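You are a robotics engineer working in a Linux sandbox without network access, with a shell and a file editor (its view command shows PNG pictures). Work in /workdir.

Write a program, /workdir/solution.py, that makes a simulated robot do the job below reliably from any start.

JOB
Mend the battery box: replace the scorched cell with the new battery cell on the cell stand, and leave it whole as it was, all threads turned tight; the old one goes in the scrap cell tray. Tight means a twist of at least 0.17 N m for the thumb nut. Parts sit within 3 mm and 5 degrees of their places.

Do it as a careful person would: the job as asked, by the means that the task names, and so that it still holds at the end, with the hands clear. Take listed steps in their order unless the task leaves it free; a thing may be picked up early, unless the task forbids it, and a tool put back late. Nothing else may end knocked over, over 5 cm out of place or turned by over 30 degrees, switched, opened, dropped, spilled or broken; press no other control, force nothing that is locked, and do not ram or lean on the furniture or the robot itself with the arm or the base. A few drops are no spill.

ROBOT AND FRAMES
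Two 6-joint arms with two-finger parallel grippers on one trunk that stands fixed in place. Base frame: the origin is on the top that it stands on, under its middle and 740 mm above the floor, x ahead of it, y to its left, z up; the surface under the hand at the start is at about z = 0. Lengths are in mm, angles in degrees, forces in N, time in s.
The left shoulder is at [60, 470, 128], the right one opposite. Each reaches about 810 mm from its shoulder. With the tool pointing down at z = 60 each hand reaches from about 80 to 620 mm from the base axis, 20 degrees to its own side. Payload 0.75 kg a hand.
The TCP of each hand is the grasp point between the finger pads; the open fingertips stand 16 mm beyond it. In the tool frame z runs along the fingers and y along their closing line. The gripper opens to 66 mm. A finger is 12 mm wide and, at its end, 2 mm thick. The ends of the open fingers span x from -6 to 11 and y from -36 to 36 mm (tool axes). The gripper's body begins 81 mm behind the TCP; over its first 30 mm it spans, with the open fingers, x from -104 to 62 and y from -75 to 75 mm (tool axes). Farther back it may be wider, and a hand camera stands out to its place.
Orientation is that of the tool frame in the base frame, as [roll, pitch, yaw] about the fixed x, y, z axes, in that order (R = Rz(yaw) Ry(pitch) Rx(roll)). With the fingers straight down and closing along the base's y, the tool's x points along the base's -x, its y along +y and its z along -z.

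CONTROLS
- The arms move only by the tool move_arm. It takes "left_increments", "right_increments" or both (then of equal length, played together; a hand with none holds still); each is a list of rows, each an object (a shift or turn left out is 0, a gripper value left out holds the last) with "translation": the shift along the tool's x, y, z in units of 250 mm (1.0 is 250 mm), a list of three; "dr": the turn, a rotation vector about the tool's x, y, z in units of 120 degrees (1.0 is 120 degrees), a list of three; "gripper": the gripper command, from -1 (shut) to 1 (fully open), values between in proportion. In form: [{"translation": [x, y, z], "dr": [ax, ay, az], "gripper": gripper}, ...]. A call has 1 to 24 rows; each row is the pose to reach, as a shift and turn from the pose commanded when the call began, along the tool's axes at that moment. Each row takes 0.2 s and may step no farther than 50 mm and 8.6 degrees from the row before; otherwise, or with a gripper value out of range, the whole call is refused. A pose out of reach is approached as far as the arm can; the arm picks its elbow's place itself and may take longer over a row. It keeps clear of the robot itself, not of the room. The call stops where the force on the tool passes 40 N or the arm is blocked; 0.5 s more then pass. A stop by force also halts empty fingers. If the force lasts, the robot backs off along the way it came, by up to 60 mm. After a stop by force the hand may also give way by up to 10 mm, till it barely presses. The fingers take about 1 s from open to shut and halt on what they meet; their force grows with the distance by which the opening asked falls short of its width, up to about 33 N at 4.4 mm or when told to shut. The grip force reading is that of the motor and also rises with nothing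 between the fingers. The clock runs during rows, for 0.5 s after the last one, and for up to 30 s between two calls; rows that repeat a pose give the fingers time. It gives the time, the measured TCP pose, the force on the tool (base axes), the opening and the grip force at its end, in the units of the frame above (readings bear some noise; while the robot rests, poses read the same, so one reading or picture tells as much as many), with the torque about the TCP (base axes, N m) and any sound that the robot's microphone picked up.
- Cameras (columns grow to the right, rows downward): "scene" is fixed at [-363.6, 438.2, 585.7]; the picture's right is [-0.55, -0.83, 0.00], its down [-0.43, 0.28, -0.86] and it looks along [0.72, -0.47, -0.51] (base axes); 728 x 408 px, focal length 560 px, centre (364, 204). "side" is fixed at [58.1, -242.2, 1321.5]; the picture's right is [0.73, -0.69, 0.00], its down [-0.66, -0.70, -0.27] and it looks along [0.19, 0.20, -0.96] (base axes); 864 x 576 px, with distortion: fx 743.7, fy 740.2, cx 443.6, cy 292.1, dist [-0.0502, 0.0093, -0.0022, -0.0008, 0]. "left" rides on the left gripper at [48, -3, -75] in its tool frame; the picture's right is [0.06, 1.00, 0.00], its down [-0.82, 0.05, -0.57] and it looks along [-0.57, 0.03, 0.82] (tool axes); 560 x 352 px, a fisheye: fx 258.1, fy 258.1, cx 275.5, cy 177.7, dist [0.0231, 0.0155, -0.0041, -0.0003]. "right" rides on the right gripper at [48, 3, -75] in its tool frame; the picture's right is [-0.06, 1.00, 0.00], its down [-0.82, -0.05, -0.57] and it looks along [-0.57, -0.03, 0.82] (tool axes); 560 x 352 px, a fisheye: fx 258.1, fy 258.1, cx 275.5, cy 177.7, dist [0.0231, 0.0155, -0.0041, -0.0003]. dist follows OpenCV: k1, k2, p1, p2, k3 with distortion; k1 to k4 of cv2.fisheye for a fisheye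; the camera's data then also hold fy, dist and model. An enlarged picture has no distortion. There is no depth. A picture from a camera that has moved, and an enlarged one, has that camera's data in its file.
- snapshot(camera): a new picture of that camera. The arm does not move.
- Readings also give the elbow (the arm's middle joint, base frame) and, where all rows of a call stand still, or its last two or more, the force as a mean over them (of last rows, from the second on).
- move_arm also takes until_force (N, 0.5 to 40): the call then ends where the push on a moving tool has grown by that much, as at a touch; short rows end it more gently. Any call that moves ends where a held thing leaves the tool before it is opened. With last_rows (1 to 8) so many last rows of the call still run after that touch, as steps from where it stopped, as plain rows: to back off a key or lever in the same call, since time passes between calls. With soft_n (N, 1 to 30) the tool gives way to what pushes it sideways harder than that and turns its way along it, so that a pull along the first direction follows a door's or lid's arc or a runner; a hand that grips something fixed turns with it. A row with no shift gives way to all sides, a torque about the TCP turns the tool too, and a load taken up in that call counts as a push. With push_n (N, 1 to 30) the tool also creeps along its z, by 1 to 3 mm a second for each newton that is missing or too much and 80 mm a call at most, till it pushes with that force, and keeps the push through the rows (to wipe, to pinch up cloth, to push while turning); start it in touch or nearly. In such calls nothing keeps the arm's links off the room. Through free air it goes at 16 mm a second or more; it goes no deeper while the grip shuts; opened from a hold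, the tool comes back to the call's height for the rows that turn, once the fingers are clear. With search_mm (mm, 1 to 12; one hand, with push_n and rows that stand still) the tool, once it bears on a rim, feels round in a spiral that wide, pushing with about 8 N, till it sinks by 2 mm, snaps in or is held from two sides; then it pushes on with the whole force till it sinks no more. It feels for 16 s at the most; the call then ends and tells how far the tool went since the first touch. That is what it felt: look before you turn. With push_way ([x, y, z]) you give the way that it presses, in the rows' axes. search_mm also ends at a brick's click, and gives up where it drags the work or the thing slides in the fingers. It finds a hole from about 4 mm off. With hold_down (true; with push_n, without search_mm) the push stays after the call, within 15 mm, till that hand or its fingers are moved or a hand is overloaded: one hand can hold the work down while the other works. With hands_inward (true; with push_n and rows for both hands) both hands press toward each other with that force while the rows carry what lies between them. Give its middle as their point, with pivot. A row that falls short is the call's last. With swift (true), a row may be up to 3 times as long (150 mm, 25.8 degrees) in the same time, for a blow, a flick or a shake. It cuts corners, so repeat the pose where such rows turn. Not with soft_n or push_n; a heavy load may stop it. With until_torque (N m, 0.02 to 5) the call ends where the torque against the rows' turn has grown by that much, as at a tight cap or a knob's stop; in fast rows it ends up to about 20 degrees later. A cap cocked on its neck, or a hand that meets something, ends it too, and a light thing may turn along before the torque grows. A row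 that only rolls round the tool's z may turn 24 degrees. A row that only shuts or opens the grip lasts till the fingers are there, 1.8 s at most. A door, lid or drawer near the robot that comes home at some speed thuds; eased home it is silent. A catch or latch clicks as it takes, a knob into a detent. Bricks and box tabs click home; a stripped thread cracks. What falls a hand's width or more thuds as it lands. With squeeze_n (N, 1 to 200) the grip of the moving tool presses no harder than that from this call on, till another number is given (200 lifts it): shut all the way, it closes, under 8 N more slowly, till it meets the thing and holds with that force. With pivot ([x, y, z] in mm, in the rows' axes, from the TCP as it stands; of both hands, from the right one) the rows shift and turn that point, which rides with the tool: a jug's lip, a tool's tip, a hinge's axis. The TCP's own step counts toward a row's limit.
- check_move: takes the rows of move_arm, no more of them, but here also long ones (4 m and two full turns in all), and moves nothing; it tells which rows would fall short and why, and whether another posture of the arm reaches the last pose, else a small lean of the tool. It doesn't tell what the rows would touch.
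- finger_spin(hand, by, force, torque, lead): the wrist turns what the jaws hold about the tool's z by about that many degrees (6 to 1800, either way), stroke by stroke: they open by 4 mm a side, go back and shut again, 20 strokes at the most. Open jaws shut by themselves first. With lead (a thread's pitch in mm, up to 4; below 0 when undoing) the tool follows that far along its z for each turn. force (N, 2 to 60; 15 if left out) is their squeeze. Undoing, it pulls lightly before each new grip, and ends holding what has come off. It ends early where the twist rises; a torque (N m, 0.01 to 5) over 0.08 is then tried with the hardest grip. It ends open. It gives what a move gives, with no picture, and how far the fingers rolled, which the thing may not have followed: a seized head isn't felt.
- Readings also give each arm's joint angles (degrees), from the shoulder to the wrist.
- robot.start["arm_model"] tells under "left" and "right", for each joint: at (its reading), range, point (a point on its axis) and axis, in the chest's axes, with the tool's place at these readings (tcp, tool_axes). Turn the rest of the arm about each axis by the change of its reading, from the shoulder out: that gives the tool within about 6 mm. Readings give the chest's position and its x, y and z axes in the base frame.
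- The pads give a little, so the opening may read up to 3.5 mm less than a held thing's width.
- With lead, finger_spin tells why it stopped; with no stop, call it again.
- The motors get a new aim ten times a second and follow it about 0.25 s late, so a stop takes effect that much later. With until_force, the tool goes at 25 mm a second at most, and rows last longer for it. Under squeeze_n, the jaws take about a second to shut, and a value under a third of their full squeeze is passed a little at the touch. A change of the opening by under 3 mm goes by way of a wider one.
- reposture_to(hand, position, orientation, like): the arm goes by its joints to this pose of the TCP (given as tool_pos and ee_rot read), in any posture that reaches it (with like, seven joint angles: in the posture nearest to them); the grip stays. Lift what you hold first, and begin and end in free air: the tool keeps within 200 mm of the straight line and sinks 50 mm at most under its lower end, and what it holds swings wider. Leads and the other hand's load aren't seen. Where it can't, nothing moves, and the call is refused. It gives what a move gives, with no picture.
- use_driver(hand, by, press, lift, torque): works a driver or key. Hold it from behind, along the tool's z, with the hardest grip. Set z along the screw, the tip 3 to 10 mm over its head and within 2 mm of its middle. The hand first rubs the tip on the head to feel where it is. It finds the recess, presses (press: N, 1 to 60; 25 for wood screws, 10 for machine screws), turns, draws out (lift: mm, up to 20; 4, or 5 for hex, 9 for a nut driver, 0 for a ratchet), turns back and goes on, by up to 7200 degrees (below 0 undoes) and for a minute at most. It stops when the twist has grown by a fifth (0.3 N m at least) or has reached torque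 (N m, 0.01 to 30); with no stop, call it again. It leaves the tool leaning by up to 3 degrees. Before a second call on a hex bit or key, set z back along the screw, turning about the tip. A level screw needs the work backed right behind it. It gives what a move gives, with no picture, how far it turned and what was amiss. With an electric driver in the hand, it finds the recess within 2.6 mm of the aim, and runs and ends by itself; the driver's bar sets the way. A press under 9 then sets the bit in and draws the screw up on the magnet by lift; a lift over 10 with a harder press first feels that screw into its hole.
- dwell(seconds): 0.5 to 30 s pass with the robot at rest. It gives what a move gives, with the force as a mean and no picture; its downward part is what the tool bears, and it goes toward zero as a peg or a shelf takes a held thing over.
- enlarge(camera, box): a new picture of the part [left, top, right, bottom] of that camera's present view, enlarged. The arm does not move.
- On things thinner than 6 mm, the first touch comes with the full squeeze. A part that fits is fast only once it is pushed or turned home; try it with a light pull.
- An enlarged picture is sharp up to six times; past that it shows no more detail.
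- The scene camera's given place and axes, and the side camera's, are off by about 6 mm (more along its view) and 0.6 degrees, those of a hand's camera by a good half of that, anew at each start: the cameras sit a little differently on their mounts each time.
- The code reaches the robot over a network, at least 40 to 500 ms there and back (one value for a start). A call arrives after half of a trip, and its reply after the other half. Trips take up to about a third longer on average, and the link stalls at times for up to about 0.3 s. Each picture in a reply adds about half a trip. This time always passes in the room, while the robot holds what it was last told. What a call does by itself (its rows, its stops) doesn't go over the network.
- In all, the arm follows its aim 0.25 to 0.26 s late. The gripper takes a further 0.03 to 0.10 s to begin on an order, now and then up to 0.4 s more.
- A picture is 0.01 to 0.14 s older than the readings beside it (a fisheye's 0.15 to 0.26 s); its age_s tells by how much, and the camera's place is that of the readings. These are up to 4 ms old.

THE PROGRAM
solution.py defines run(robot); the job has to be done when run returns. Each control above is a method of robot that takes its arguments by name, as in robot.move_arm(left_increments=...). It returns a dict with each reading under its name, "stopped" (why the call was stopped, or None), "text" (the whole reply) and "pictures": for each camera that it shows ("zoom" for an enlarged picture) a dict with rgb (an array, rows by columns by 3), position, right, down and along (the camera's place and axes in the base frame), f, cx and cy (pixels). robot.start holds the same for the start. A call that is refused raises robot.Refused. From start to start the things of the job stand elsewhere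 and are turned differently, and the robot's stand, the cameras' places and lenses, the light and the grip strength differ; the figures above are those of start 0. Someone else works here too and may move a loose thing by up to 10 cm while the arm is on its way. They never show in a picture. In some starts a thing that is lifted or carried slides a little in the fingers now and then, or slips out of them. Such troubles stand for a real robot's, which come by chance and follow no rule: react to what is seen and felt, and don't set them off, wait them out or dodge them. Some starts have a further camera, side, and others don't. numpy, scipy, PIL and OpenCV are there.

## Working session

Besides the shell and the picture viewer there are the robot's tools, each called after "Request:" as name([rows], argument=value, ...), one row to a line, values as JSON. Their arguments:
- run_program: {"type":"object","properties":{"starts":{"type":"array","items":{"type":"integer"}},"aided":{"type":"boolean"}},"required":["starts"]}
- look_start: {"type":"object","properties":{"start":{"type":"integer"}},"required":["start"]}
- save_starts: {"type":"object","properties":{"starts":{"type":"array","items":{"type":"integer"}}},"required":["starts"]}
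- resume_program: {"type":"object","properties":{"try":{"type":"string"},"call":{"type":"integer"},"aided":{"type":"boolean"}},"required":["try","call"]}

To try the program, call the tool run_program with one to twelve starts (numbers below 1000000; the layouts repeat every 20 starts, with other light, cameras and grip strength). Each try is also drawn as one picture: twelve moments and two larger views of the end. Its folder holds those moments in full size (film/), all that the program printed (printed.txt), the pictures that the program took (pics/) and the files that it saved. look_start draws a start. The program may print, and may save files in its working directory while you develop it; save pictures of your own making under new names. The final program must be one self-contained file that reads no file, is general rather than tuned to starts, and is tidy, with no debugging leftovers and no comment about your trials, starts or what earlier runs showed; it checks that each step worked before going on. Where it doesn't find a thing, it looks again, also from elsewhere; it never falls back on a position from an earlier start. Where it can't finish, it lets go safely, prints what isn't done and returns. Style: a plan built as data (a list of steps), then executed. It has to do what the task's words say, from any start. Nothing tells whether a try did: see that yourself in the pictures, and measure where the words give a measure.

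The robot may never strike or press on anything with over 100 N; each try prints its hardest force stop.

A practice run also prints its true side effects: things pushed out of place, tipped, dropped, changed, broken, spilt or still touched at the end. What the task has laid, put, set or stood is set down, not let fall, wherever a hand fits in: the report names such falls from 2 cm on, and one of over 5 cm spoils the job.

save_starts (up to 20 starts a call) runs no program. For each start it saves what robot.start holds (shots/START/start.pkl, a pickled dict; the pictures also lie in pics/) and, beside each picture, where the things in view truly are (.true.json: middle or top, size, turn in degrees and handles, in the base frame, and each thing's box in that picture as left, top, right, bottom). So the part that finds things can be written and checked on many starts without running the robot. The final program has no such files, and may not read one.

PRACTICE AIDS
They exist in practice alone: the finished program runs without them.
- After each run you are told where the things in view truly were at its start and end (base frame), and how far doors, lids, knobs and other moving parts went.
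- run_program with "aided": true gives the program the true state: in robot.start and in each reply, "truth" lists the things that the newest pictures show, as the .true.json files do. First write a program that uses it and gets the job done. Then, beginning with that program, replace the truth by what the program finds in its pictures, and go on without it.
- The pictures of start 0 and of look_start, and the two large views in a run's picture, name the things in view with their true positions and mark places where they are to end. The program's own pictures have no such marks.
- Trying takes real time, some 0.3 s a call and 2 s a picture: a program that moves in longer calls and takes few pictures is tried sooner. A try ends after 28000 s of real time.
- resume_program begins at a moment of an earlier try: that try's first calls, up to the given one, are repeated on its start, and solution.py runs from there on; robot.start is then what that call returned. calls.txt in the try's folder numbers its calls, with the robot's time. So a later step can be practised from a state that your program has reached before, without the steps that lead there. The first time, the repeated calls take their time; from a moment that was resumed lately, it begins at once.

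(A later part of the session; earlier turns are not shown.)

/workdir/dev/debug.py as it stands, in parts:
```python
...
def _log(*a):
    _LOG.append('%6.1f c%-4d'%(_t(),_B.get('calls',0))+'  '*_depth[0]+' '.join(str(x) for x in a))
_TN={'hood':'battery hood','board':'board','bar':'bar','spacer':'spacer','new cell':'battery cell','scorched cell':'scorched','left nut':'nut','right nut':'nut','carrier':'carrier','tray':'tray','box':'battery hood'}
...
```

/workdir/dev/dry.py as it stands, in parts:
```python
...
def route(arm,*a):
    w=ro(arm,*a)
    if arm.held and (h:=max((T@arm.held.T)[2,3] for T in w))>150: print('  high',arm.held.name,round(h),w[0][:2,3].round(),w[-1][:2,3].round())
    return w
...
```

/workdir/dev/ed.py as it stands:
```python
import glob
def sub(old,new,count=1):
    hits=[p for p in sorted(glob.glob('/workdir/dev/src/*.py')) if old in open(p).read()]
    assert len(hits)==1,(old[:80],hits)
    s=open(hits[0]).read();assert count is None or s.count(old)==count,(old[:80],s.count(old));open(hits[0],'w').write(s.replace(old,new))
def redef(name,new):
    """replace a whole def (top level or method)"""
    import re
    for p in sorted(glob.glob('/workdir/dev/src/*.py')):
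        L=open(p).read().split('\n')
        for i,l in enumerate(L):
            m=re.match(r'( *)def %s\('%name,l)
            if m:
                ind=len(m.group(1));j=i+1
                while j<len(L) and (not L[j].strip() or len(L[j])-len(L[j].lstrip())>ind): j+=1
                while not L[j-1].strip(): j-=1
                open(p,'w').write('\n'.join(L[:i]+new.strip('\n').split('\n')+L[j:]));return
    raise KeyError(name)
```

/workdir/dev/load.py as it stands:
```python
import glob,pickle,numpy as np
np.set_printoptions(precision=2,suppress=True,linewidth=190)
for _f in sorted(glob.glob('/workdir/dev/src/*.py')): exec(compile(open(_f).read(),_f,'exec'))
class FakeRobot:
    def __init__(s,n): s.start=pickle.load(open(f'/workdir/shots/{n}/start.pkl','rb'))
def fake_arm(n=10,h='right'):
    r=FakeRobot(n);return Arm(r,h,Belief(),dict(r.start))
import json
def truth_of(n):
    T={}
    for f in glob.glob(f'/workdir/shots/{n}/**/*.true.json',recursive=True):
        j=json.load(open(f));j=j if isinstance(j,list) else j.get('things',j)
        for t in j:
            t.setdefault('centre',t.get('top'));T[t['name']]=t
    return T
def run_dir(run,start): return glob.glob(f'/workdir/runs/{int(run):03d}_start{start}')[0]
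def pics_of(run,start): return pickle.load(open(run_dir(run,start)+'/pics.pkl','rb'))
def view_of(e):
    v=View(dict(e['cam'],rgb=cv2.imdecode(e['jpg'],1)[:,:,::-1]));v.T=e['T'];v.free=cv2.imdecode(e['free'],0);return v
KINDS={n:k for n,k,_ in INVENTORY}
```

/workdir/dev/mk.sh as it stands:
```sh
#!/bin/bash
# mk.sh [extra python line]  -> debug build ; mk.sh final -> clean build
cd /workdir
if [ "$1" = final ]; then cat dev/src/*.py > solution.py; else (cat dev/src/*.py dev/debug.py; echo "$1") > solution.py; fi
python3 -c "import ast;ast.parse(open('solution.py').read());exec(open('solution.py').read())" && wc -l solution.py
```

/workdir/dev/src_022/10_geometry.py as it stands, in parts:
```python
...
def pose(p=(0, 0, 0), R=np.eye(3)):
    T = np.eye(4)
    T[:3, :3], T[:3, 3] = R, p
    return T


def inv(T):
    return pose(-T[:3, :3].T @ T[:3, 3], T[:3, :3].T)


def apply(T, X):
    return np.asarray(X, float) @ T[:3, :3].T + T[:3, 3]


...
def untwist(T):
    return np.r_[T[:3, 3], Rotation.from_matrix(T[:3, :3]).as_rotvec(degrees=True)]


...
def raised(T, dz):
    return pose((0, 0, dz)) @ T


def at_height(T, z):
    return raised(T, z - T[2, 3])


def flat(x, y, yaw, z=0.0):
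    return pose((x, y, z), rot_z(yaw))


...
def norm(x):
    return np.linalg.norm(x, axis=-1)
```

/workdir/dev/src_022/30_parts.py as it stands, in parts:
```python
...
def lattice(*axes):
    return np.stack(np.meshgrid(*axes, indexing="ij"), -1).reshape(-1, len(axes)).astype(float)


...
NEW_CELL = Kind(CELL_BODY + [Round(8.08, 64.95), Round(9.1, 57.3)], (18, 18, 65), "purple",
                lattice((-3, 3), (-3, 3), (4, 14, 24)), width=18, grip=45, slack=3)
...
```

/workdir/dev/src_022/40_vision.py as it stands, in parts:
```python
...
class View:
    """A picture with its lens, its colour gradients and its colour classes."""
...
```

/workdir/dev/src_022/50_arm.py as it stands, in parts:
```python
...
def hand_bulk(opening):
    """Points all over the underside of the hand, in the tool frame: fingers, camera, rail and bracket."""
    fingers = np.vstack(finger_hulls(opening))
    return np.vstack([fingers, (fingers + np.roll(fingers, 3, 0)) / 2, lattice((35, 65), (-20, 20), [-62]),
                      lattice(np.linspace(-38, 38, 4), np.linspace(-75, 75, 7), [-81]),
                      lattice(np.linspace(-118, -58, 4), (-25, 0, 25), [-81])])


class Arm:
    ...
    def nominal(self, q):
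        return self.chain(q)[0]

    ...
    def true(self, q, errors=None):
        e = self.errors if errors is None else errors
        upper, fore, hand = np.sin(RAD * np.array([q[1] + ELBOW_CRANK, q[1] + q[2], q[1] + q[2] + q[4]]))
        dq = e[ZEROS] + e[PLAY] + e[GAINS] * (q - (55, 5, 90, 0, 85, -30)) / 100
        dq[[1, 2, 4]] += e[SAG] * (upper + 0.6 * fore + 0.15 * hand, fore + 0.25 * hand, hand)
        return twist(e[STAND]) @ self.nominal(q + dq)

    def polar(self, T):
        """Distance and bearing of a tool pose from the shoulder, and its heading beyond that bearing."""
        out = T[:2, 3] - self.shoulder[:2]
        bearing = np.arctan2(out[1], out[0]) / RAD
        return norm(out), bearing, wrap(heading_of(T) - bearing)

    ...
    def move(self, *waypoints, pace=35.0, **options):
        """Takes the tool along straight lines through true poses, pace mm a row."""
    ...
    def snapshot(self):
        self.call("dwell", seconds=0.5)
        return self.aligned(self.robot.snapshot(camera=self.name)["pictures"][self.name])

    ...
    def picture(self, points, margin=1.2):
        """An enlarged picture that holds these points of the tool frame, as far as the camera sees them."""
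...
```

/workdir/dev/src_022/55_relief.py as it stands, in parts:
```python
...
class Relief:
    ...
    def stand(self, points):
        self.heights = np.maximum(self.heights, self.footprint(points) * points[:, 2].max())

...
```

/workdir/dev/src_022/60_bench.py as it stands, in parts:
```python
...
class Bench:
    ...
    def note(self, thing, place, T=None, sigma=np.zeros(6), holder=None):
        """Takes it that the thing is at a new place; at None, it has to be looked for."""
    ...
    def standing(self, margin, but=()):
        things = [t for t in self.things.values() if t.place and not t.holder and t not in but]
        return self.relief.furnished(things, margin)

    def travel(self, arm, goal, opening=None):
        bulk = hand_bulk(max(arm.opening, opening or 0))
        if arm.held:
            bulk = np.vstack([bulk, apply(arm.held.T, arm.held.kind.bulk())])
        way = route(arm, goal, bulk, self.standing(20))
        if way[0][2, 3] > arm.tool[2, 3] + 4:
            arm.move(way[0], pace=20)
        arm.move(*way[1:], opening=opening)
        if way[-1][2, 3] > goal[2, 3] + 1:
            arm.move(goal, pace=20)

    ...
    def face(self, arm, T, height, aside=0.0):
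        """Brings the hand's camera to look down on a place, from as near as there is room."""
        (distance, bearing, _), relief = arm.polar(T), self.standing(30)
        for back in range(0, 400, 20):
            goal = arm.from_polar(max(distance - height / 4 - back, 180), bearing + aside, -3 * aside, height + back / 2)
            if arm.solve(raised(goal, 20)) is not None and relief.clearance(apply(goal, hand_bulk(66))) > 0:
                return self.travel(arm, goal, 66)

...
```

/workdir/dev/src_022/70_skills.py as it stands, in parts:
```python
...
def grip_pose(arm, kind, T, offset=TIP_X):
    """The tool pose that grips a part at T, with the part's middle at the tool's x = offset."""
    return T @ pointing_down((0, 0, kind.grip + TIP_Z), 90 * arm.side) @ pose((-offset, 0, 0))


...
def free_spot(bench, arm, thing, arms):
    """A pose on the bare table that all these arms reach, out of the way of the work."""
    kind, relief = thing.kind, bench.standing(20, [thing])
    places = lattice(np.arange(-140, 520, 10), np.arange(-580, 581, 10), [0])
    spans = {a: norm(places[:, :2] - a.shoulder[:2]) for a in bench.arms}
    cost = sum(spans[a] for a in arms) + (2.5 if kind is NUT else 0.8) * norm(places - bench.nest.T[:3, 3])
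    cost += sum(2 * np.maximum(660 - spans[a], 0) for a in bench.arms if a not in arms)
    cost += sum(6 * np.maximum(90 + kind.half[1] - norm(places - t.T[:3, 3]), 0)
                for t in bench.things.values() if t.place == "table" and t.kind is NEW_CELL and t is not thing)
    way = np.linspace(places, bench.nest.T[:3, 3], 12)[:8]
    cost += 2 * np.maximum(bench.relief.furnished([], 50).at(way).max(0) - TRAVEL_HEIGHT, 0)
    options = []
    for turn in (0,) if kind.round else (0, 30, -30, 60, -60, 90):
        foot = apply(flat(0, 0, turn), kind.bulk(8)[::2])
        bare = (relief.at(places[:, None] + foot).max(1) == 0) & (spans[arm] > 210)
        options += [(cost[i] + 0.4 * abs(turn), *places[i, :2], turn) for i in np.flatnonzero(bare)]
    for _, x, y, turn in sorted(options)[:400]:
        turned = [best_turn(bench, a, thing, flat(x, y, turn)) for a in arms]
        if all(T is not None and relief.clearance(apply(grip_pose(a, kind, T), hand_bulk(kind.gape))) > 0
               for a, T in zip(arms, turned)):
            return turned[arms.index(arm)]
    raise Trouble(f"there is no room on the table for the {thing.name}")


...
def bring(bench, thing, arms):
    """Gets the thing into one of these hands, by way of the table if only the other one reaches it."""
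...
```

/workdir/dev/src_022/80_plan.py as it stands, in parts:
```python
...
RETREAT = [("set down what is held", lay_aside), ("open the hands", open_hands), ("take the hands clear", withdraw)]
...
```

View /workdir/v/a.png

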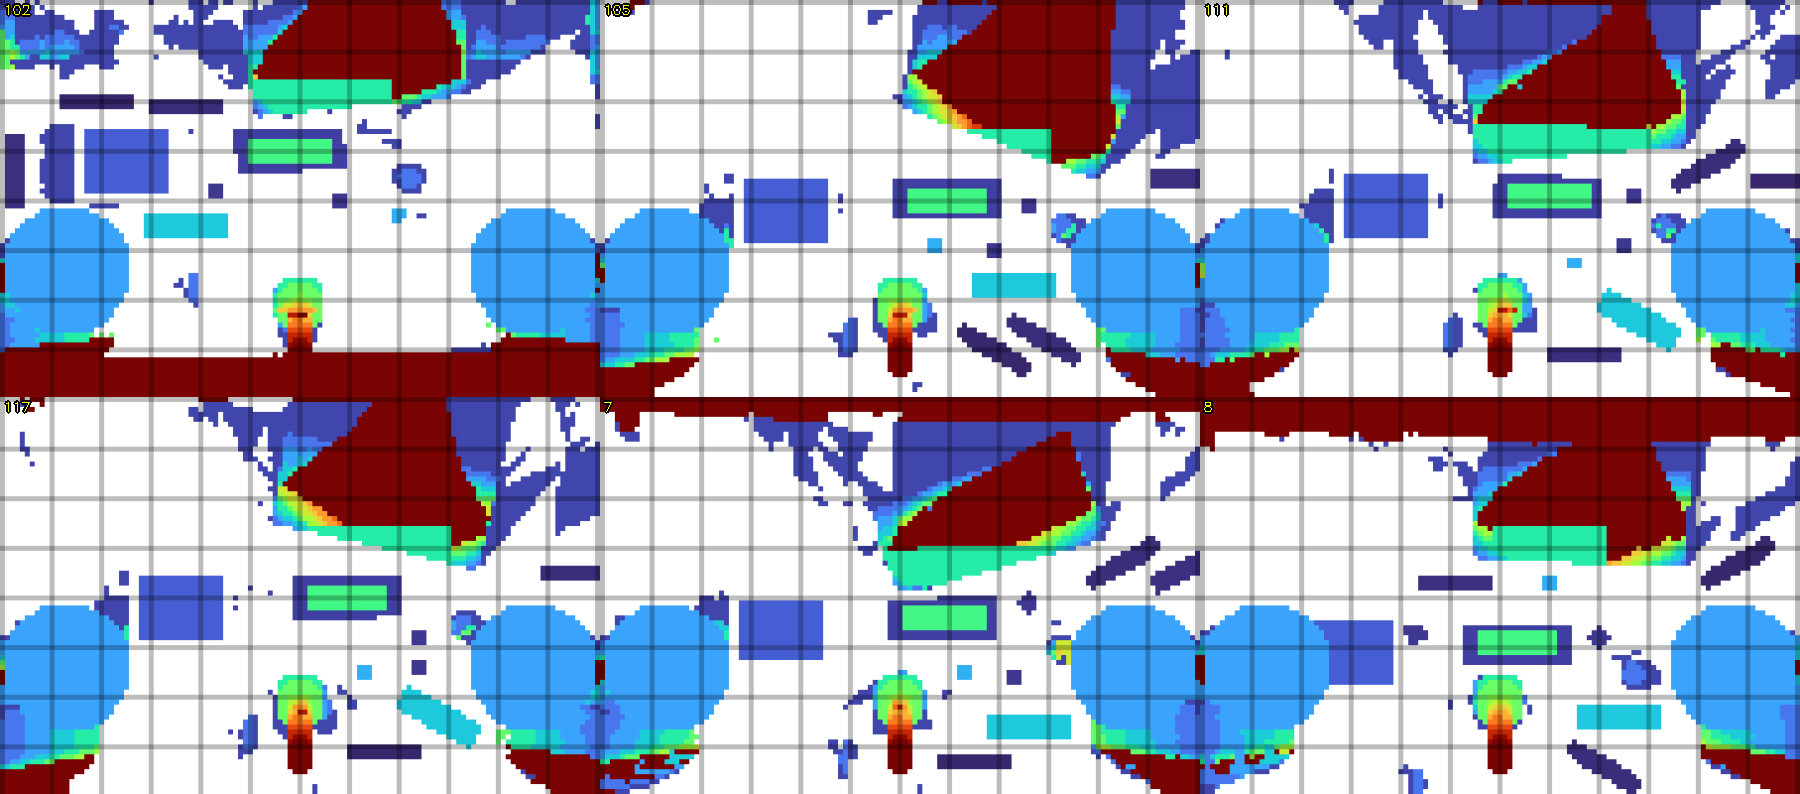

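```bash
cd /workdir/dev && cat > /tmp/e.py <<'EOF'
from ed import *
sub("np.arange(-140, 520, 10), np.arange(-580, 581, 10)","np.arange(-160, 520, 10), np.arange(-660, 661, 10)")
sub("""    for _, x, y, turn in sorted(options)[:400]:
""","""    options.sort()
    for _, x, y, turn in options[:300] + options[300::7]:
""")
sub("""        way = route(arm, goal, bulk, self.standing(20))
""","""        way = route(arm, goal, bulk, self.standing(20))
""")
EOF
PYTHONPATH=. python3 /tmp/e.py
cat > x_drop.py <<'EOF'

_rng=np.random.default_rng()
_vi2=View.__init__
def _view_init2(s,p):
    _vi2(s,p);_PICS[-1]['truth']=_B.get('truth');_PICS[-1]['off']=_B.get('off',0)
    if 'b' in _B: _PICS[-1]['things']={n:(t.world if t.T is not None else None,t.place) for n,t in _B['b'].things.items()}
View.__init__=_view_init2
def _drop(bench,part):
    arm=bring(bench,part,bench.arms)
    spot=raised(free_spot(bench,arm,part,[arm]),30) if part.kind is not NEW_CELL else at_height(bench.nest.T@pose((0,-40*arm.side,0)),130)
    goal=spot@inv(part.T) if part.kind is not NEW_CELL else grip_pose(arm,part.kind,spot)
    bulk=np.vstack([hand_bulk(arm.opening),apply(part.T,part.kind.bulk())])
    way=route(arm,goal,bulk,bench.standing(20));arm.move(way[0],pace=20)
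    n=len(way);k=int(_rng.integers(min(3,n-2),n-1)) if part.kind is not NEW_CELL else int(_rng.integers(1,n-1))
    send=arm.send
    def s2(steps,openings,**o):
        j=min(k,len(steps)-1);return send(steps[:j+1],{j-1:part.kind.width+8},**o)
    arm.send=s2;play=arm.play;arm.play=lambda c,o=None:play(c[:24],o)
    try: arm.move(*way[1:],touching=True)
    except Trouble: pass
    del arm.send,arm.play
    arm.command=arm.command
    bench.note(part,None)
    return arm
def _drop(bench,part):
    arm=bring(bench,part,bench.arms)
    spot=raised(free_spot(bench,arm,part,[arm]),30) if part.kind is not NEW_CELL else at_height(bench.nest.T@pose((0,-40*arm.side,0)),130)
    goal=spot@inv(part.T) if part.kind is not NEW_CELL else grip_pose(arm,part.kind,spot)
    bulk=np.vstack([hand_bulk(arm.opening),apply(part.T,part.kind.bulk())])
    way=route(arm,goal,bulk,bench.standing(20));arm.move(way[0],pace=20)
    n=len(way);k=min(int(_rng.integers(min(3,n-2),n-1)) if part.kind is not NEW_CELL else int(_rng.integers(1,n-1)),22)
    def play(commands,opening=None):
        batch,here=commands[:k+1],inv(arm.nominal(arm.command));arm.command=batch[-1].copy()
        arm.send([untwist(here@arm.nominal(c)) for c in batch],{k:part.kind.width+8})
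    arm.play=play
    try: arm.move(*way[1:],touching=True)
    except Trouble: pass
    del arm.play
    bench.note(part,None);last=part.T
    _log('DROPPED',part.name,k,n,last[:3,3])
    for i,(height,aside) in enumerate(((200,0),(240,12))):
        bench.face(arm,last,height,aside)
        if i==0: v=arm.snapshot();_PICS[-1]['tag']='lost '+part.name
        v=arm.picture(apply(inv(arm.tool),lattice(last[0,3]+np.array([-150,150]),last[1,3]+np.array([-150,150]),[0])),1);_PICS[-1]['tag']='lost '+part.name
    L=[t for t in _B.get('truth') or [] if _TN[part.name] in t['name'] and 'centre' in t and (part.kind is not NEW_CELL or t['centre'][2]!=45)]
    t=min(L,key=lambda t:norm(last[:2,3]-t['centre'][:2])) if L else None
    _log('REST',part.name,last[:3,3],t)
    if t:
        T=flat(*(np.array(t['centre'])+_B['off'])[:2],t.get('yaw',0)+90)
        bench.relief.stand(apply(raised(T,max(0,t['centre'][2]-part.kind.height/2)),part.kind.bulk(20*(t.get('tilt',0)>30))))
        if arm.polar(T)[0]<600:
            bench.face(arm,T,150);arm.picture(apply(inv(arm.tool)@T,lattice((-70,70),(-90,90),(0,40))),1);_PICS[-1]['tag']='near '+part.name
ATTEMPTS=2;RETREAT=[]
PLAN=PLAN[:5]+[('drop '+n,_drop,n) for n in ('left nut','right nut','hood','board','bar','spacer')]+[PLAN[11]]+[('drop '+n,_drop,n) for n in ('scorched cell','new cell')]
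EOF
python3 - <<'EOF'
s=open('/workdir/dev/x_drop.py').read()
a=s.index('def _drop');b=s.index('def _drop',a+5)
open('/workdir/dev/x_drop.py','w').write(s[:a]+s[b:])
EOF
cat dry.py; python3 - <<'EOF'
import json,glob
print(json.load(open(glob.glob('/workdir/shots/3/**/*scene*.true.json',recursive=True)[0])))
EOF
```

```text
# dry run of the plan with ideal kinematics and no vision
from t24 import *
import load,sys,traceback
G=vars(load);S=dict(t=0,calls=0,pics=0,w=24,spin=0,top=0)
class Refused(Exception): pass
def call(s,control,**k):
    S['calls']+=1;S['t']+=.8;r={'stopped':None}
    if control=='move_arm':
        rows=k[s.name+'_increments'];S['t']+=.2*len(rows);assert 1<=len(rows)<=24
        X=np.array([np.zeros(6)]+[np.r_[np.multiply(x['translation'],250),np.multiply(x['dr'],120)] for x in rows]);D=np.array([untwist(inv(twist(a))@twist(b)) for a,b in zip(X,X[1:])])
        if norm(D[:,:3]).max()>50 or any((norm(d[3:])>8.6) and (norm(d[3:5])>.01 or abs(d[5])>24) for d in D): print('  REFUSED',norm(D[:,:3]).max(),norm(D[:,3:]).max())
        d=s.command-s.q;s.q=s.q+np.sign(d)*np.maximum(abs(d)-DEAD_BAND,0)
        for x in rows:
            if 'gripper' in x: s.readings[s.name+'_grip_width']=max((x['gripper']+1)*33,S['w']-1.1);S['tw']=0
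        if 'until_torque' in k:
            S['spin']+=1
            if S['spin']%10==0: r['stopped']='torque'
        S['tw']=S.get('tw',0)+abs(d[5])*(s.opening<24);s.readings[s.name+'_moment']=[0,0,.12+min(.01*S['tw'],.4)]
    return r
Arm.call=call
class V:
    T=np.eye(4)
    def probe(s,c,X): m=np.ones(X.shape[:-1],bool);k=m.copy();k[1]=0;return m,k
def pic(s,*a): S['pics']+=1;S['calls']+=2;S['t']+=1.5;return V()
Arm.picture=pic;Bench.measure=lambda *a:True
st=G['straddle']
def straddle(b,a,t,*x,**k): S['w']=t.kind.width;return st(b,a,t,*x,**k)
G['straddle']=straddle
pr=G['press']
def press(a,T,h): pr(a,T,[max(x,0) for x in h if x>-3]);return True
G['press']=press
ro=G['route']
def route(arm,*a):
    w=ro(arm,*a)
    if arm.held and (h:=max((T@arm.held.T)[2,3] for T in w))>150: print('  high',arm.held.name,round(h),w[0][:2,3].round(),w[-1][:2,3].round())
    return w
G['route']=route
if __name__=='__main__':
  for n in (map(int,sys.argv[1].split(',')) if len(sys.argv)>1 else range(20)):
    S.update(t=0,calls=0,pics=0,spin=0,top=0);b=fake_bench(n);b.robot.Refused=Refused
    for nm in('left nut','right nut'): b.things[nm].T=at_height(b.things[nm].T,HOOD_TOP)
    for a in b.arms: a.forget_command()
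    G['ATTEMPTS']=1
    try: ok=all(attempt(b,*step) for step in PLAN[5:])
    except Exception: ok=False;traceback.print_exc()
    print(n,ok,'t %.0f'%S['t'],S['calls'],S['pics'],'top',S['top'],flush=True)
{'time_s': 0.0, 'things': [{'name': 'battery cell', 'centre': [268.0, -173.0, 33.0], 'size': [18.0, 18.0, 65.0], 'yaw': 84.0, 'tilt': 0, 'foot_top_z': [0.0, 65.0], 'box': [491, 331, 513, 370]}, {'name': 'battery hood', 'centre': [210.0, -40.0, 63.0], 'size': [156.0, 40.0, 77.0], 'yaw': -90.0, 'tilt': 0, 'foot_top_z': [24.0, 101.0], 'box': [376, 230, 460, 346]}, {'name': 'thumb nut', 'centre': [210.0, 26.0, 109.0], 'size': [24.0, 24.0, 15.0], 'yaw': -90.0, 'tilt': 0, 'foot_top_z': [101.0, 116.0], 'box': [385, 223, 402, 240]}, {'name': 'thumb nut', 'centre': [210.0, -106.0, 109.0], 'size': [24.0, 24.0, 15.0], 'yaw': -90.0, 'tilt': 0, 'foot_top_z': [101.0, 116.0], 'box': [433, 284, 453, 304]}, {'name': 'scrap cell tray', 'top': [190.0, 290.0, 3.0], 'size': [134.0, 94.0], 'yaw': -90.0}, {'name': 'battery box leaflet', 'centre': [447.0, 42.0, 133.0], 'size': [420.0, 193.0, 265.0], 'yaw': -73.0, 'tilt': 0, 'foot_top_z': [0.0, 265.0], 'box': [381, 42, 698, 303]}, {'name': 'cell carrier', 'centre': [210.0, -40.0, 60.0], 'size': [156.0, 40.0, 103.0], 'yaw': -90.0, 'tilt': 0, 'foot_top_z': [8.0, 111.0], 'box': [376, 272, 454, 350]}, {'name': 'scrap cell tray', 'centre': [190.0, 290.0, 15.0], 'size': [150.0, 110.0, 30.0], 'yaw': -90.0, 'tilt': 0, 'foot_top_z': [0.0, 30.0], 'box': [270, 152, 357, 222]}, {'name': 'cell stand', 'centre': [150.0, -280.0, 9.0], 'size': [52.0, 52.0, 18.0], 'yaw': -90.0, 'tilt': 0, 'foot_top_z': [0.0, 18.0]}, {'name': 'steel weight', 'centre': [-65.0, 160.0, 10.0], 'size': [12.0, 64.0, 20.0], 'yaw': -92.0, 'tilt': 0, 'foot_top_z': [0.0, 20.0], 'box': [173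, 268, 218, 294]}]}
```

```bash
cd /workdir/dev && ./mk.sh "$(cat x_drop.py)"
```

```text
1709 solution.py
```

Request:
run_program(starts=[120,121,122,123,124,126,128,129,132,137,138,139], aided=true)

```text
start 120: the program ran to its end; ended at 667 s after 452 calls; force stops 0; side effects: none; picture: runs/023_start120/film.png
truly, at the start (base frame, mm): battery cell middle [142.0, -82.0, 33.0], turned 170.0 degrees; battery hood middle [310.0, -40.0, 63.0], turned -90.0 degrees; thumb nut middle [310.0, 26.0, 109.0], turned -90.0 degrees; thumb nut middle [310.0, -106.0, 109.0], turned -90.0 degrees; scrap cell tray top [290.0, 290.0, 3.0], turned -90.0 degrees; cell carrier middle [310.0, -40.0, 60.0], turned -90.0 degrees; battery box leaflet middle [546.0, -71.0, 133.0], turned -71.0 degrees; cell stand middle [250.0, -280.0, 9.0], turned -90.0 degrees; scrap cell tray middle [290.0, 290.0, 15.0], turned -90.0 degrees; steel weight middle [35.0, 160.0, 10.0], turned -92.0 degrees
truly, at the end (base frame, mm): battery cell middle [309.0, 5.0, 45.0], turned -90.0 degrees; battery cell middle [310.0, -18.0, 45.0], turned -90.0 degrees; battery cell middle [310.0, -41.0, 45.0], turned -90.0 degrees; battery cell middle [223.0, -72.0, 34.0], turned 174.0 degrees; battery cell middle [310.0, -87.0, 45.0], turned -90.0 degrees; cell spacer middle [199.0, -90.0, 12.0], turned -71.0 degrees; contact bar middle [264.0, -76.0, 12.0], turned -87.0 degrees; protection board middle [170.0, -98.0, 5.0], turned -149.0 degrees; battery hood middle [186.0, -214.0, 39.0], turned -81.0 degrees; thumb nut middle [300.0, 89.0, 12.0], turned -3.0 degrees; thumb nut middle [242.0, -178.0, 8.0], turned -48.0 degrees; scorched cell middle [25.0, -105.0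, 9.0], turned -33.0 degrees; scrap cell tray top [290.0, 290.0, 3.0], turned -90.0 degrees; cell carrier middle [310.0, -41.0, 60.0], turned -90.0 degrees; cell stand middle [250.0, -280.0, 9.0], turned -90.0 degrees; battery box leaflet middle [546.0, -71.0, 133.0], turned -71.0 degrees
Done: the cell is replaced, the box closed and both nuts are tight.
t 666.9 calls 452 pics 102

start 121: the program ran to its end; ended at 705 s after 498 calls; force stops 0; side effects: bb burnt on the floor; picture: runs/023_start121/film.png
truly, at the start (base frame, mm): battery cell middle [180.0, -132.0, 33.0], turned -143.0 degrees; battery hood middle [260.0, -40.0, 63.0], turned -90.0 degrees; thumb nut middle [260.0, 26.0, 109.0], turned -90.0 degrees; thumb nut middle [260.0, -106.0, 109.0], turned -90.0 degrees; scrap cell tray top [240.0, 290.0, 3.0], turned -90.0 degrees; battery box leaflet middle [496.0, 84.0, 133.0], turned -86.0 degrees; cell carrier middle [260.0, -40.0, 60.0], turned -90.0 degrees; scrap cell tray middle [240.0, 290.0, 15.0], turned -90.0 degrees; cell stand middle [200.0, -280.0, 9.0], turned -90.0 degrees; steel weight middle [-15.0, 160.0, 10.0], turned -92.0 degrees
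truly, at the end (base frame, mm): battery cell middle [260.0, 5.0, 45.0], turned -90.0 degrees; battery cell middle [260.0, -18.0, 45.0], turned -90.0 degrees; battery cell middle [260.0, -41.0, 45.0], turned -90.0 degrees; battery cell middle [205.0, -150.0, 9.0], turned -127.0 degrees; battery cell middle [260.0, -87.0, 45.0], turned -90.0 degrees; cell spacer middle [20.0, -262.0, 6.0], turned -24.0 degrees; contact bar middle [317.0, -290.0, 4.0], turned -93.0 degrees; protection board middle [90.0, -183.0, 5.0], turned -135.0 degrees; battery hood middle [48.0, -75.0, 20.0], turned -143.0 degrees; thumb nut middle [261.0, 148.0, 8.0], turned -39.0 degrees; thumb nut middle [301.0, -206.0, 8.0], turned 148.0 degrees; scrap cell tray top [240.0, 290.0, 3.0], turned -90.0 degrees; scrap cell tray middle [240.0, 290.0, 15.0], turned -90.0 degrees; cell stand middle [200.0, -280.0, 9.0], turned -90.0 degrees
drop new cell: the new cell is not seen where it should be
drop new cell: the new cell is nowhere to be seen
Not done: 
t 704.6 calls 498 pics 116

start 122: the program ran to its end; ended at 741 s after 456 calls; force stops 0; side effects: bb burnt was dropped, not set down; scorched cell was let fall 11 cm into its place; picture: runs/023_start122/film.png
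truly, at the start (base frame, mm): battery cell middle [178.0, -207.0, 33.0], turned -66.0 degrees; battery hood middle [310.0, 10.0, 63.0], turned -90.0 degrees; thumb nut middle [310.0, 76.0, 109.0], turned -90.0 degrees; thumb nut middle [310.0, -56.0, 109.0], turned -90.0 degrees; scrap cell tray top [290.0, 340.0, 3.0], turned -90.0 degrees; battery box leaflet middle [499.0, -125.0, 133.0], turned -84.0 degrees; cell carrier middle [310.0, 10.0, 60.0], turned -90.0 degrees; scrap cell tray middle [290.0, 340.0, 15.0], turned -90.0 degrees; cell stand middle [250.0, -230.0, 9.0], turned -90.0 degrees; steel weight middle [35.0, 210.0, 10.0], turned -92.0 degrees
truly, at the end (base frame, mm): battery cell middle [310.0, 55.0, 45.0], turned -90.0 degrees; battery cell middle [310.0, 32.0, 45.0], turned -90.0 degrees; battery cell middle [310.0, 9.0, 45.0], turned -90.0 degrees; battery cell middle [252.0, -163.0, 9.0], turned -106.0 degrees; battery cell middle [310.0, -37.0, 45.0], turned -90.0 degrees; cell spacer middle [184.0, 48.0, 22.0], turned -87.0 degrees; contact bar middle [199.0, 106.0, 16.0], turned -1.0 degrees; protection board middle [226.0, 56.0, 5.0], turned -64.0 degrees; battery hood middle [263.0, 193.0, 31.0], turned -89.0 degrees; thumb nut middle [309.0, 242.0, 12.0], turned -140.0 degrees; thumb nut middle [323.0, -137.0, 8.0], turned -81.0 degrees; scorched cell middle [241.0, -315.0, 9.0], turned 30.0 degrees; scrap cell tray top [291.0, 347.0, 3.0], turned -91.0 degrees; cell stand middle [250.0, -230.0, 9.0], turned -90.0 degrees; cell carrier middle [310.0, 9.0, 60.0], turned -90.0 degrees; battery box leaflet middle [499.0, -125.0, 133.0], turned -84.0 degrees
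Done: the cell is replaced, the box closed and both nuts are tight.
t 740.7 calls 456 pics 101

start 123: the program ran to its end; ended at 752 s after 503 calls; force stops 0; side effects: bb burnt was dropped, not set down; scorched cell was let fall 12 cm into its place; picture: runs/023_start123/film.png
truly, at the start (base frame, mm): battery cell middle [268.0, -173.0, 33.0], turned 84.0 degrees; battery hood middle [210.0, -40.0, 63.0], turned -90.0 degrees; thumb nut middle [210.0, 26.0, 109.0], turned -90.0 degrees; thumb nut middle [210.0, -106.0, 109.0], turned -90.0 degrees; scrap cell tray top [190.0, 290.0, 3.0], turned -90.0 degrees; battery box leaflet middle [447.0, 42.0, 133.0], turned -73.0 degrees; cell carrier middle [210.0, -40.0, 60.0], turned -90.0 degrees; cell stand middle [150.0, -280.0, 9.0], turned -90.0 degrees; scrap cell tray middle [190.0, 290.0, 15.0], turned -90.0 degrees; steel weight middle [-65.0, 160.0, 10.0], turned -92.0 degrees
truly, at the end (base frame, mm): battery cell middle [209.0, 5.0, 45.0], turned -90.0 degrees; battery cell middle [209.0, -18.0, 45.0], turned -90.0 degrees; battery cell middle [209.0, -41.0, 45.0], turned -90.0 degrees; battery cell middle [298.0, -164.0, 9.0], turned 104.0 degrees; battery cell middle [209.0, -87.0, 45.0], turned -90.0 degrees; cell spacer middle [34.0, -204.0, 6.0], turned -45.0 degrees; contact bar middle [46.0, -112.0, 12.0], turned -78.0 degrees; protection board middle [211.0, -165.0, 5.0], turned -145.0 degrees; battery hood middle [131.0, -159.0, 28.0], turned -80.0 degrees; thumb nut middle [263.0, 79.0, 8.0], turned 20.0 degrees; thumb nut middle [173.0, -158.0, 9.0], turned 34.0 degrees; scorched cell middle [207.0, -198.0, 16.0], turned 31.0 degrees; scrap cell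 tray top [190.0, 290.0, 3.0], turned -90.0 degrees; cell stand middle [150.0, -280.0, 9.0], turned -90.0 degrees; cell carrier middle [209.0, -41.0, 60.0], turned -90.0 degrees; battery box leaflet middle [447.0, 42.0, 133.0], turned -73.0 degrees
drop new cell: the new cell is not seen where it should be
drop new cell: the new cell is nowhere to be seen
Not done: 
t 751.5 calls 503 pics 121

start 124: the program ran to its end; ended at 739 s after 444 calls; force stops 0; side effects: bb burnt was dropped, not set down; scorched cell was let fall 10 cm into its place; picture: runs/023_start124/film.png
truly, at the start (base frame, mm): battery cell middle [227.0, -236.0, 33.0], turned -121.0 degrees; battery hood middle [160.0, -90.0, 63.0], turned -90.0 degrees; thumb nut middle [160.0, -24.0, 109.0], turned -90.0 degrees; thumb nut middle [160.0, -156.0, 109.0], turned -90.0 degrees; scrap cell tray top [140.0, 240.0, 3.0], turned -90.0 degrees; battery box leaflet middle [382.0, -170.0, 133.0], turned -91.0 degrees; cell stand middle [100.0, -330.0, 9.0], turned -90.0 degrees; cell carrier middle [160.0, -90.0, 60.0], turned -90.0 degrees; scrap cell tray middle [140.0, 240.0, 15.0], turned -90.0 degrees; fan yoke middle [305.0, 845.0, 56.0], turned -90.0 degrees
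truly, at the end (base frame, mm): battery cell middle [159.0, -45.0, 45.0], turned -90.0 degrees; battery cell middle [159.0, -68.0, 45.0], turned -90.0 degrees; battery cell middle [159.0, -91.0, 45.0], turned -90.0 degrees; battery cell middle [201.0, -266.0, 9.0], turned 146.0 degrees; battery cell middle [159.0, -137.0, 45.0], turned -90.0 degrees; cell spacer middle [-33.0, -265.0, 8.0], turned -27.0 degrees; contact bar middle [102.0, -127.0, 4.0], turned -90.0 degrees; protection board middle [-54.0, -198.0, 8.0], turned -51.0 degrees; battery hood middle [29.0, -137.0, 31.0], turned -113.0 degrees; thumb nut middle [19.0, -109.0, 17.0], turned 85.0 degrees; thumb nut middle [58.0, -127.0, 9.0], turned -94.0 degrees; scorched cell middle [-51.0, -109.0, 9.0], turned 76.0 degrees; scrap cell tray top [140.0, 240.0, 3.0], turned -90.0 degrees; cell stand middle [100.0, -330.0, 9.0], turned -90.0 degrees; battery box leaflet middle [382.0, -170.0, 133.0], turned -91.0 degrees; cell carrier middle [159.0, -91.0, 60.0], turned -90.0 degrees
Done: the cell is replaced, the box closed and both nuts are tight.
t 738.8 calls 444 pics 99

start 126: the program ran to its end; ended at 704 s after 441 calls; force stops 0; side effects: bb burnt was dropped, not set down; scorched cell was let fall 10 cm into its place; picture: runs/023_start126/film.png
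truly, at the start (base frame, mm): battery cell middle [219.0, -232.0, 33.0], turned 147.0 degrees; battery hood middle [210.0, -90.0, 63.0], turned -90.0 degrees; thumb nut middle [210.0, -24.0, 109.0], turned -90.0 degrees; thumb nut middle [210.0, -156.0, 109.0], turned -90.0 degrees; scrap cell tray top [190.0, 240.0, 3.0], turned -90.0 degrees; battery box leaflet middle [502.0, 18.0, 133.0], turned -96.0 degrees; cell carrier middle [210.0, -90.0, 60.0], turned -90.0 degrees; cell stand middle [150.0, -330.0, 9.0], turned -90.0 degrees; scrap cell tray middle [190.0, 240.0, 15.0], turned -90.0 degrees
truly, at the end (base frame, mm): battery cell middle [210.0, -44.0, 45.0], turned -90.0 degrees; battery cell middle [210.0, -67.0, 45.0], turned -90.0 degrees; battery cell middle [210.0, -90.0, 45.0], turned -90.0 degrees; battery cell middle [227.0, -261.0, 9.0], turned -173.0 degrees; battery cell middle [209.0, -137.0, 45.0], turned -90.0 degrees; cell spacer middle [-56.0, -188.0, 6.0], turned -70.0 degrees; contact bar middle [54.0, -144.0, 53.0], turned -90.0 degrees; protection board middle [272.0, -356.0, 5.0], turned -90.0 degrees; battery hood middle [68.0, -166.0, 28.0], turned -66.0 degrees; thumb nut middle [104.0, -53.0, 12.0], turned 90.0 degrees; thumb nut middle [19.0, -163.0, 8.0], turned 144.0 degrees; scorched cell middle [328.0, -191.0, 9.0], turned -102.0 degrees; scrap cell tray top [190.0, 240.0, 3.0], turned -90.0 degrees; cell stand middle [150.0, -330.0, 9.0], turned -90.0 degrees; cell carrier middle [210.0, -91.0, 60.0], turned -90.0 degrees; scrap cell tray middle [190.0, 240.0, 15.0], turned -90.0 degrees
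Done: the cell is replaced, the box closed and both nuts are tight.
t 703.4 calls 441 pics 100

start 128: the program ran to its end; ended at 649 s after 454 calls; force stops 0; side effects: bb burnt was dropped, not set down; scorched cell was let fall 9 cm into its place; picture: runs/023_start128/film.png
truly, at the start (base frame, mm): battery cell middle [233.0, -103.0, 33.0], turned 39.0 degrees; battery hood middle [110.0, -40.0, 63.0], turned -90.0 degrees; thumb nut middle [110.0, 26.0, 109.0], turned -90.0 degrees; thumb nut middle [110.0, -106.0, 109.0], turned -90.0 degrees; scrap cell tray top [90.0, 290.0, 3.0], turned -90.0 degrees; battery box leaflet middle [373.0, -171.0, 133.0], turned -92.0 degrees; cell carrier middle [110.0, -40.0, 60.0], turned -90.0 degrees; scrap cell tray middle [90.0, 290.0, 15.0], turned -90.0 degrees
truly, at the end (base frame, mm): battery cell middle [111.0, 5.0, 45.0], turned -90.0 degrees; battery cell middle [111.0, -18.0, 45.0], turned -90.0 degrees; battery cell middle [111.0, -41.0, 45.0], turned -90.0 degrees; battery cell middle [251.0, -214.0, 9.0], turned -35.0 degrees; battery cell middle [111.0, -87.0, 45.0], turned -90.0 degrees; cell spacer middle [41.0, -106.0, 6.0], turned -84.0 degrees; contact bar middle [8.0, -174.0, 4.0], turned -74.0 degrees; protection board middle [-29.0, -224.0, 5.0], turned -92.0 degrees; battery hood middle [153.0, -237.0, 39.0], turned -54.0 degrees; thumb nut middle [115.0, 73.0, 11.0], turned 14.0 degrees; thumb nut middle [-5.0, -251.0, 8.0], turned -62.0 degrees; scorched cell middle [-32.0, -160.0, 34.0], turned -72.0 degrees; scrap cell tray top [90.0, 290.0, 3.0], turned -90.0 degrees; cell stand middle [50.0, -280.0, 9.0], turned -90.0 degrees; battery box leaflet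 middle [373.0, -171.0, 133.0], turned -92.0 degrees; cell carrier middle [111.0, -41.0, 60.0], turned -90.0 degrees
Done: the cell is replaced, the box closed and both nuts are tight.
t 649.2 calls 454 pics 101

start 129: the program ran to its end; ended at 757 s after 449 calls; force stops 0; side effects: bb burnt was dropped, not set down; scorched cell was let fall 14 cm into its place; picture: runs/023_start129/film.png
truly, at the start (base frame, mm): battery cell middle [335.0, -53.0, 33.0], turned 150.0 degrees; battery hood middle [210.0, -90.0, 63.0], turned -90.0 degrees; thumb nut middle [210.0, -24.0, 109.0], turned -90.0 degrees; thumb nut middle [210.0, -156.0, 109.0], turned -90.0 degrees; scrap cell tray top [190.0, 240.0, 3.0], turned -90.0 degrees; cell carrier middle [210.0, -90.0, 60.0], turned -90.0 degrees; battery box leaflet middle [506.0, -58.0, 133.0], turned -96.0 degrees; scrap cell tray middle [190.0, 240.0, 15.0], turned -90.0 degrees; cell stand middle [150.0, -330.0, 9.0], turned -90.0 degrees; steel weight middle [-65.0, 110.0, 10.0], turned -92.0 degrees
truly, at the end (base frame, mm): battery cell middle [210.0, -44.0, 45.0], turned -90.0 degrees; battery cell middle [210.0, -67.0, 45.0], turned -90.0 degrees; battery cell middle [210.0, -90.0, 45.0], turned -90.0 degrees; battery cell middle [312.0, -107.0, 9.0], turned -162.0 degrees; battery cell middle [210.0, -137.0, 45.0], turned -90.0 degrees; cell spacer middle [283.0, -337.0, 6.0], turned -110.0 degrees; protection board middle [260.0, -249.0, 5.0], turned -97.0 degrees; battery hood middle [92.0, -130.0, 20.0], turned -90.0 degrees; thumb nut middle [146.0, -145.0, 12.0], turned -82.0 degrees; thumb nut middle [45.0, -193.0, 12.0], turned 90.0 degrees; scorched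 cell middle [192.0, -307.0, 9.0], turned -165.0 degrees; scrap cell tray top [190.0, 240.0, 3.0], turned -90.0 degrees; cell carrier middle [210.0, -91.0, 60.0], turned -90.0 degrees; battery box leaflet middle [506.0, -58.0, 133.0], turned -96.0 degrees; cell stand middle [150.0, -330.0, 9.0], turned -90.0 degrees; scrap cell tray middle [190.0, 240.0, 15.0], turned -90.0 degrees
Done: the cell is replaced, the box closed and both nuts are tight.
t 756.2 calls 449 pics 100

start 132: the program ran to its end; ended at 647 s after 463 calls; force stops 0; side effects: bb burnt was dropped, not set down; scorched cell was let fall 14 cm into its place; picture: runs/023_start132/film.png
truly, at the start (base frame, mm): battery cell middle [339.0, -268.0, 33.0], turned -19.0 degrees; battery hood middle [310.0, -90.0, 63.0], turned -90.0 degrees; thumb nut middle [310.0, -24.0, 109.0], turned -90.0 degrees; thumb nut middle [310.0, -156.0, 109.0], turned -90.0 degrees; scrap cell tray top [290.0, 240.0, 3.0], turned -90.0 degrees; cell carrier middle [310.0, -90.0, 60.0], turned -90.0 degrees; scrap cell tray middle [290.0, 240.0, 15.0], turned -90.0 degrees; battery box leaflet middle [541.0, -213.0, 133.0], turned -71.0 degrees; cell stand middle [250.0, -330.0, 9.0], turned -90.0 degrees; steel weight middle [35.0, 110.0, 10.0], turned -92.0 degrees
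truly, at the end (base frame, mm): battery cell middle [310.0, -44.0, 45.0], turned -90.0 degrees; battery cell middle [357.0, -242.0, 9.0], turned 49.0 degrees; cell spacer middle [290.0, -177.0, 65.0], turned -144.0 degrees; contact bar middle [405.0, -154.0, 4.0], turned -72.0 degrees; battery hood middle [134.0, -177.0, 39.0], turned -93.0 degrees; thumb nut middle [40.0, -74.0, 8.0], turned 156.0 degrees; thumb nut middle [117.0, -245.0, 85.0], turned 28.0 degrees; scorched cell middle [237.0, -133.0, 9.0], turned -84.0 degrees; scrap cell tray top [290.0, 240.0, 3.0], turned -90.0 degrees; cell stand middle [250.0, -330.0, 9.0], turned -90.0 degrees; cell carrier middle [310.0, -90.0, 60.0], turned -90.0 degrees; battery box leaflet middle [541.0, -213.0, 133.0], turned -72.0 degrees; scrap cell tray middle [290.0, 240.0, 15.0], turned -90.0 degrees
Done: the cell is replaced, the box closed and both nuts are tight.
t 647.0 calls 463 pics 103

start 137: the program ran to its end; ended at 737 s after 483 calls; force stops 0; side effects: bb nut on the floor; bb burnt was dropped, not set down; scorched cell was let fall 15 cm into its place; picture: runs/023_start137/film.png
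truly, at the start (base frame, mm): battery cell middle [55.0, -125.0, 33.0], turned -149.0 degrees; battery hood middle [210.0, -90.0, 63.0], turned -90.0 degrees; thumb nut middle [210.0, -24.0, 109.0], turned -90.0 degrees; thumb nut middle [210.0, -156.0, 109.0], turned -90.0 degrees; scrap cell tray top [190.0, 240.0, 3.0], turned -90.0 degrees; battery box leaflet middle [409.0, -169.0, 133.0], turned -103.0 degrees; cell stand middle [150.0, -330.0, 9.0], turned -90.0 degrees; cell carrier middle [210.0, -90.0, 60.0], turned -90.0 degrees; scrap cell tray middle [190.0, 240.0, 15.0], turned -90.0 degrees
truly, at the end (base frame, mm): battery cell middle [210.0, -45.0, 45.0], turned -90.0 degrees; battery cell middle [210.0, -68.0, 45.0], turned -90.0 degrees; battery cell middle [210.0, -91.0, 45.0], turned -90.0 degrees; battery cell middle [55.0, -125.0, 33.0], turned -149.0 degrees; battery cell middle [210.0, -137.0, 45.0], turned -90.0 degrees; cell spacer middle [-26.0, -193.0, 14.0], turned -90.0 degrees; contact bar middle [-19.0, -222.0, 4.0], turned -88.0 degrees; protection board middle [113.0, -129.0, 5.0], turned -112.0 degrees; battery hood middle [49.0, -158.0, 39.0], turned -106.0 degrees; thumb nut middle [-69.0, 705.0, -732.0], turned 139.0 degrees; thumb nut middle [162.0, -205.0, 8.0], turned 9.0 degrees; scorched cell middle [107.0, -167.0, 11.0], turned -95.0 degrees; scrap cell tray top [190.0, 240.0, 3.0], turned -90.0 degrees; cell stand middle [150.0, -330.0, 9.0], turned -90.0 degrees; scrap cell tray middle [190.0, 240.0, 15.0], turned -90.0 degrees; battery box leaflet middle [409.0, -169.0, 133.0], turned -103.0 degrees
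drop new cell: the new cell is not seen where it should be
drop new cell: the new cell is nowhere to be seen
Not done: 
t 737.1 calls 483 pics 112

start 138: the program ran to its end; ended at 921 s after 523 calls; force stops 0; side effects: bb nut on the floor; bb burnt was dropped, not set down; scorched cell was let fall 13 cm into its place; picture: runs/023_start138/film.png
truly, at the start (base frame, mm): battery cell middle [180.0, -148.0, 33.0], turned 8.0 degrees; battery hood middle [210.0, 10.0, 63.0], turned -90.0 degrees; thumb nut middle [210.0, 76.0, 109.0], turned -90.0 degrees; thumb nut middle [210.0, -56.0, 109.0], turned -90.0 degrees; scrap cell tray top [309.0, 50.0, 3.0], turned -94.0 degrees; scrap cell tray middle [309.0, 50.0, 15.0], turned -94.0 degrees; battery box leaflet middle [501.0, 65.0, 133.0], turned -85.0 degrees; cell carrier middle [210.0, 10.0, 60.0], turned -90.0 degrees; cell stand middle [150.0, -230.0, 9.0], turned -90.0 degrees; steel weight middle [-65.0, 210.0, 10.0], turned -92.0 degrees
truly, at the end (base frame, mm): battery cell middle [209.0, 55.0, 45.0], turned -90.0 degrees; battery cell middle [209.0, 32.0, 45.0], turned -90.0 degrees; battery cell middle [209.0, 9.0, 45.0], turned -90.0 degrees; battery cell middle [132.0, -101.0, 9.0], turned 84.0 degrees; battery cell middle [209.0, -37.0, 45.0], turned -90.0 degrees; cell spacer middle [225.0, 196.0, 8.0], turned -96.0 degrees; contact bar middle [248.0, 84.0, 14.0], turned -95.0 degrees; protection board middle [292.0, 183.0, 8.0], turned -40.0 degrees; battery hood middle [49.0, 198.0, 20.0], turned -103.0 degrees; thumb nut middle [193.0, 931.0, -728.0], turned 88.0 degrees; thumb nut middle [329.0, -47.0, 8.0], turned 167.0 degrees; scorched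 cell middle [77.0, -77.0, 9.0], turned -80.0 degrees; scrap cell tray top [312.0, 50.0, 3.0], turned -95.0 degrees; cell stand middle [150.0, -230.0, 9.0], turned -90.0 degrees; cell carrier middle [209.0, 9.0, 60.0], turned -90.0 degrees; scrap cell tray middle [312.0, 50.0, 15.0], turned -95.0 degrees
tell which cell is scorched: no cell looks scorched
Done: the cell is replaced, the box closed and both nuts are tight.
t 920.1 calls 523 pics 123

start 139: the program ran to its end; ended at 807 s after 446 calls; force stops 0; side effects: bb burnt was dropped, not set down; scorched cell was let fall 10 cm into its place; picture: runs/023_start139/film.png
truly, at the start (base frame, mm): battery cell middle [180.0, -323.0, 33.0], turned 27.0 degrees; battery hood middle [310.0, -90.0, 63.0], turned -90.0 degrees; thumb nut middle [310.0, -24.0, 109.0], turned -90.0 degrees; thumb nut middle [310.0, -156.0, 109.0], turned -90.0 degrees; scrap cell tray top [290.0, 240.0, 3.0], turned -90.0 degrees; cell stand middle [250.0, -330.0, 9.0], turned -90.0 degrees; cell carrier middle [310.0, -90.0, 60.0], turned -90.0 degrees; scrap cell tray middle [290.0, 240.0, 15.0], turned -90.0 degrees; steel weight middle [35.0, 110.0, 10.0], turned -92.0 degrees; battery box leaflet middle [590.0, 22.0, 133.0], turned -82.0 degrees
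truly, at the end (base frame, mm): battery cell middle [309.0, -44.0, 45.0], turned -90.0 degrees; battery cell middle [309.0, -67.0, 45.0], turned -90.0 degrees; battery cell middle [310.0, -90.0, 45.0], turned -90.0 degrees; battery cell middle [516.0, -215.0, 9.0], turned -147.0 degrees; battery cell middle [310.0, -136.0, 45.0], turned -90.0 degrees; cell spacer middle [99.0, -142.0, 6.0], turned -93.0 degrees; contact bar middle [184.0, -119.0, 4.0], turned -84.0 degrees; protection board middle [131.0, -146.0, 5.0], turned -90.0 degrees; battery hood middle [221.0, -106.0, 39.0], turned -89.0 degrees; thumb nut middle [118.0, -52.0, 12.0], turned 90.0 degrees; thumb nut middle [63.0, -161.0, 8.0], turned 53.0 degrees; scorched cell middle [99.0, -199.0, 21.0], turned -73.0 degrees; scrap cell tray top [290.0, 240.0, 3.0], turned -90.0 degrees; cell stand middle [250.0, -330.0, 9.0], turned -90.0 degrees; cell carrier middle [310.0, -90.0, 60.0], turned -90.0 degrees; battery box leaflet middle [590.0, 22.0, 133.0], turned -82.0 degrees
Done: the cell is replaced, the box closed and both nuts are tight.
t 805.9 calls 446 pics 101
```

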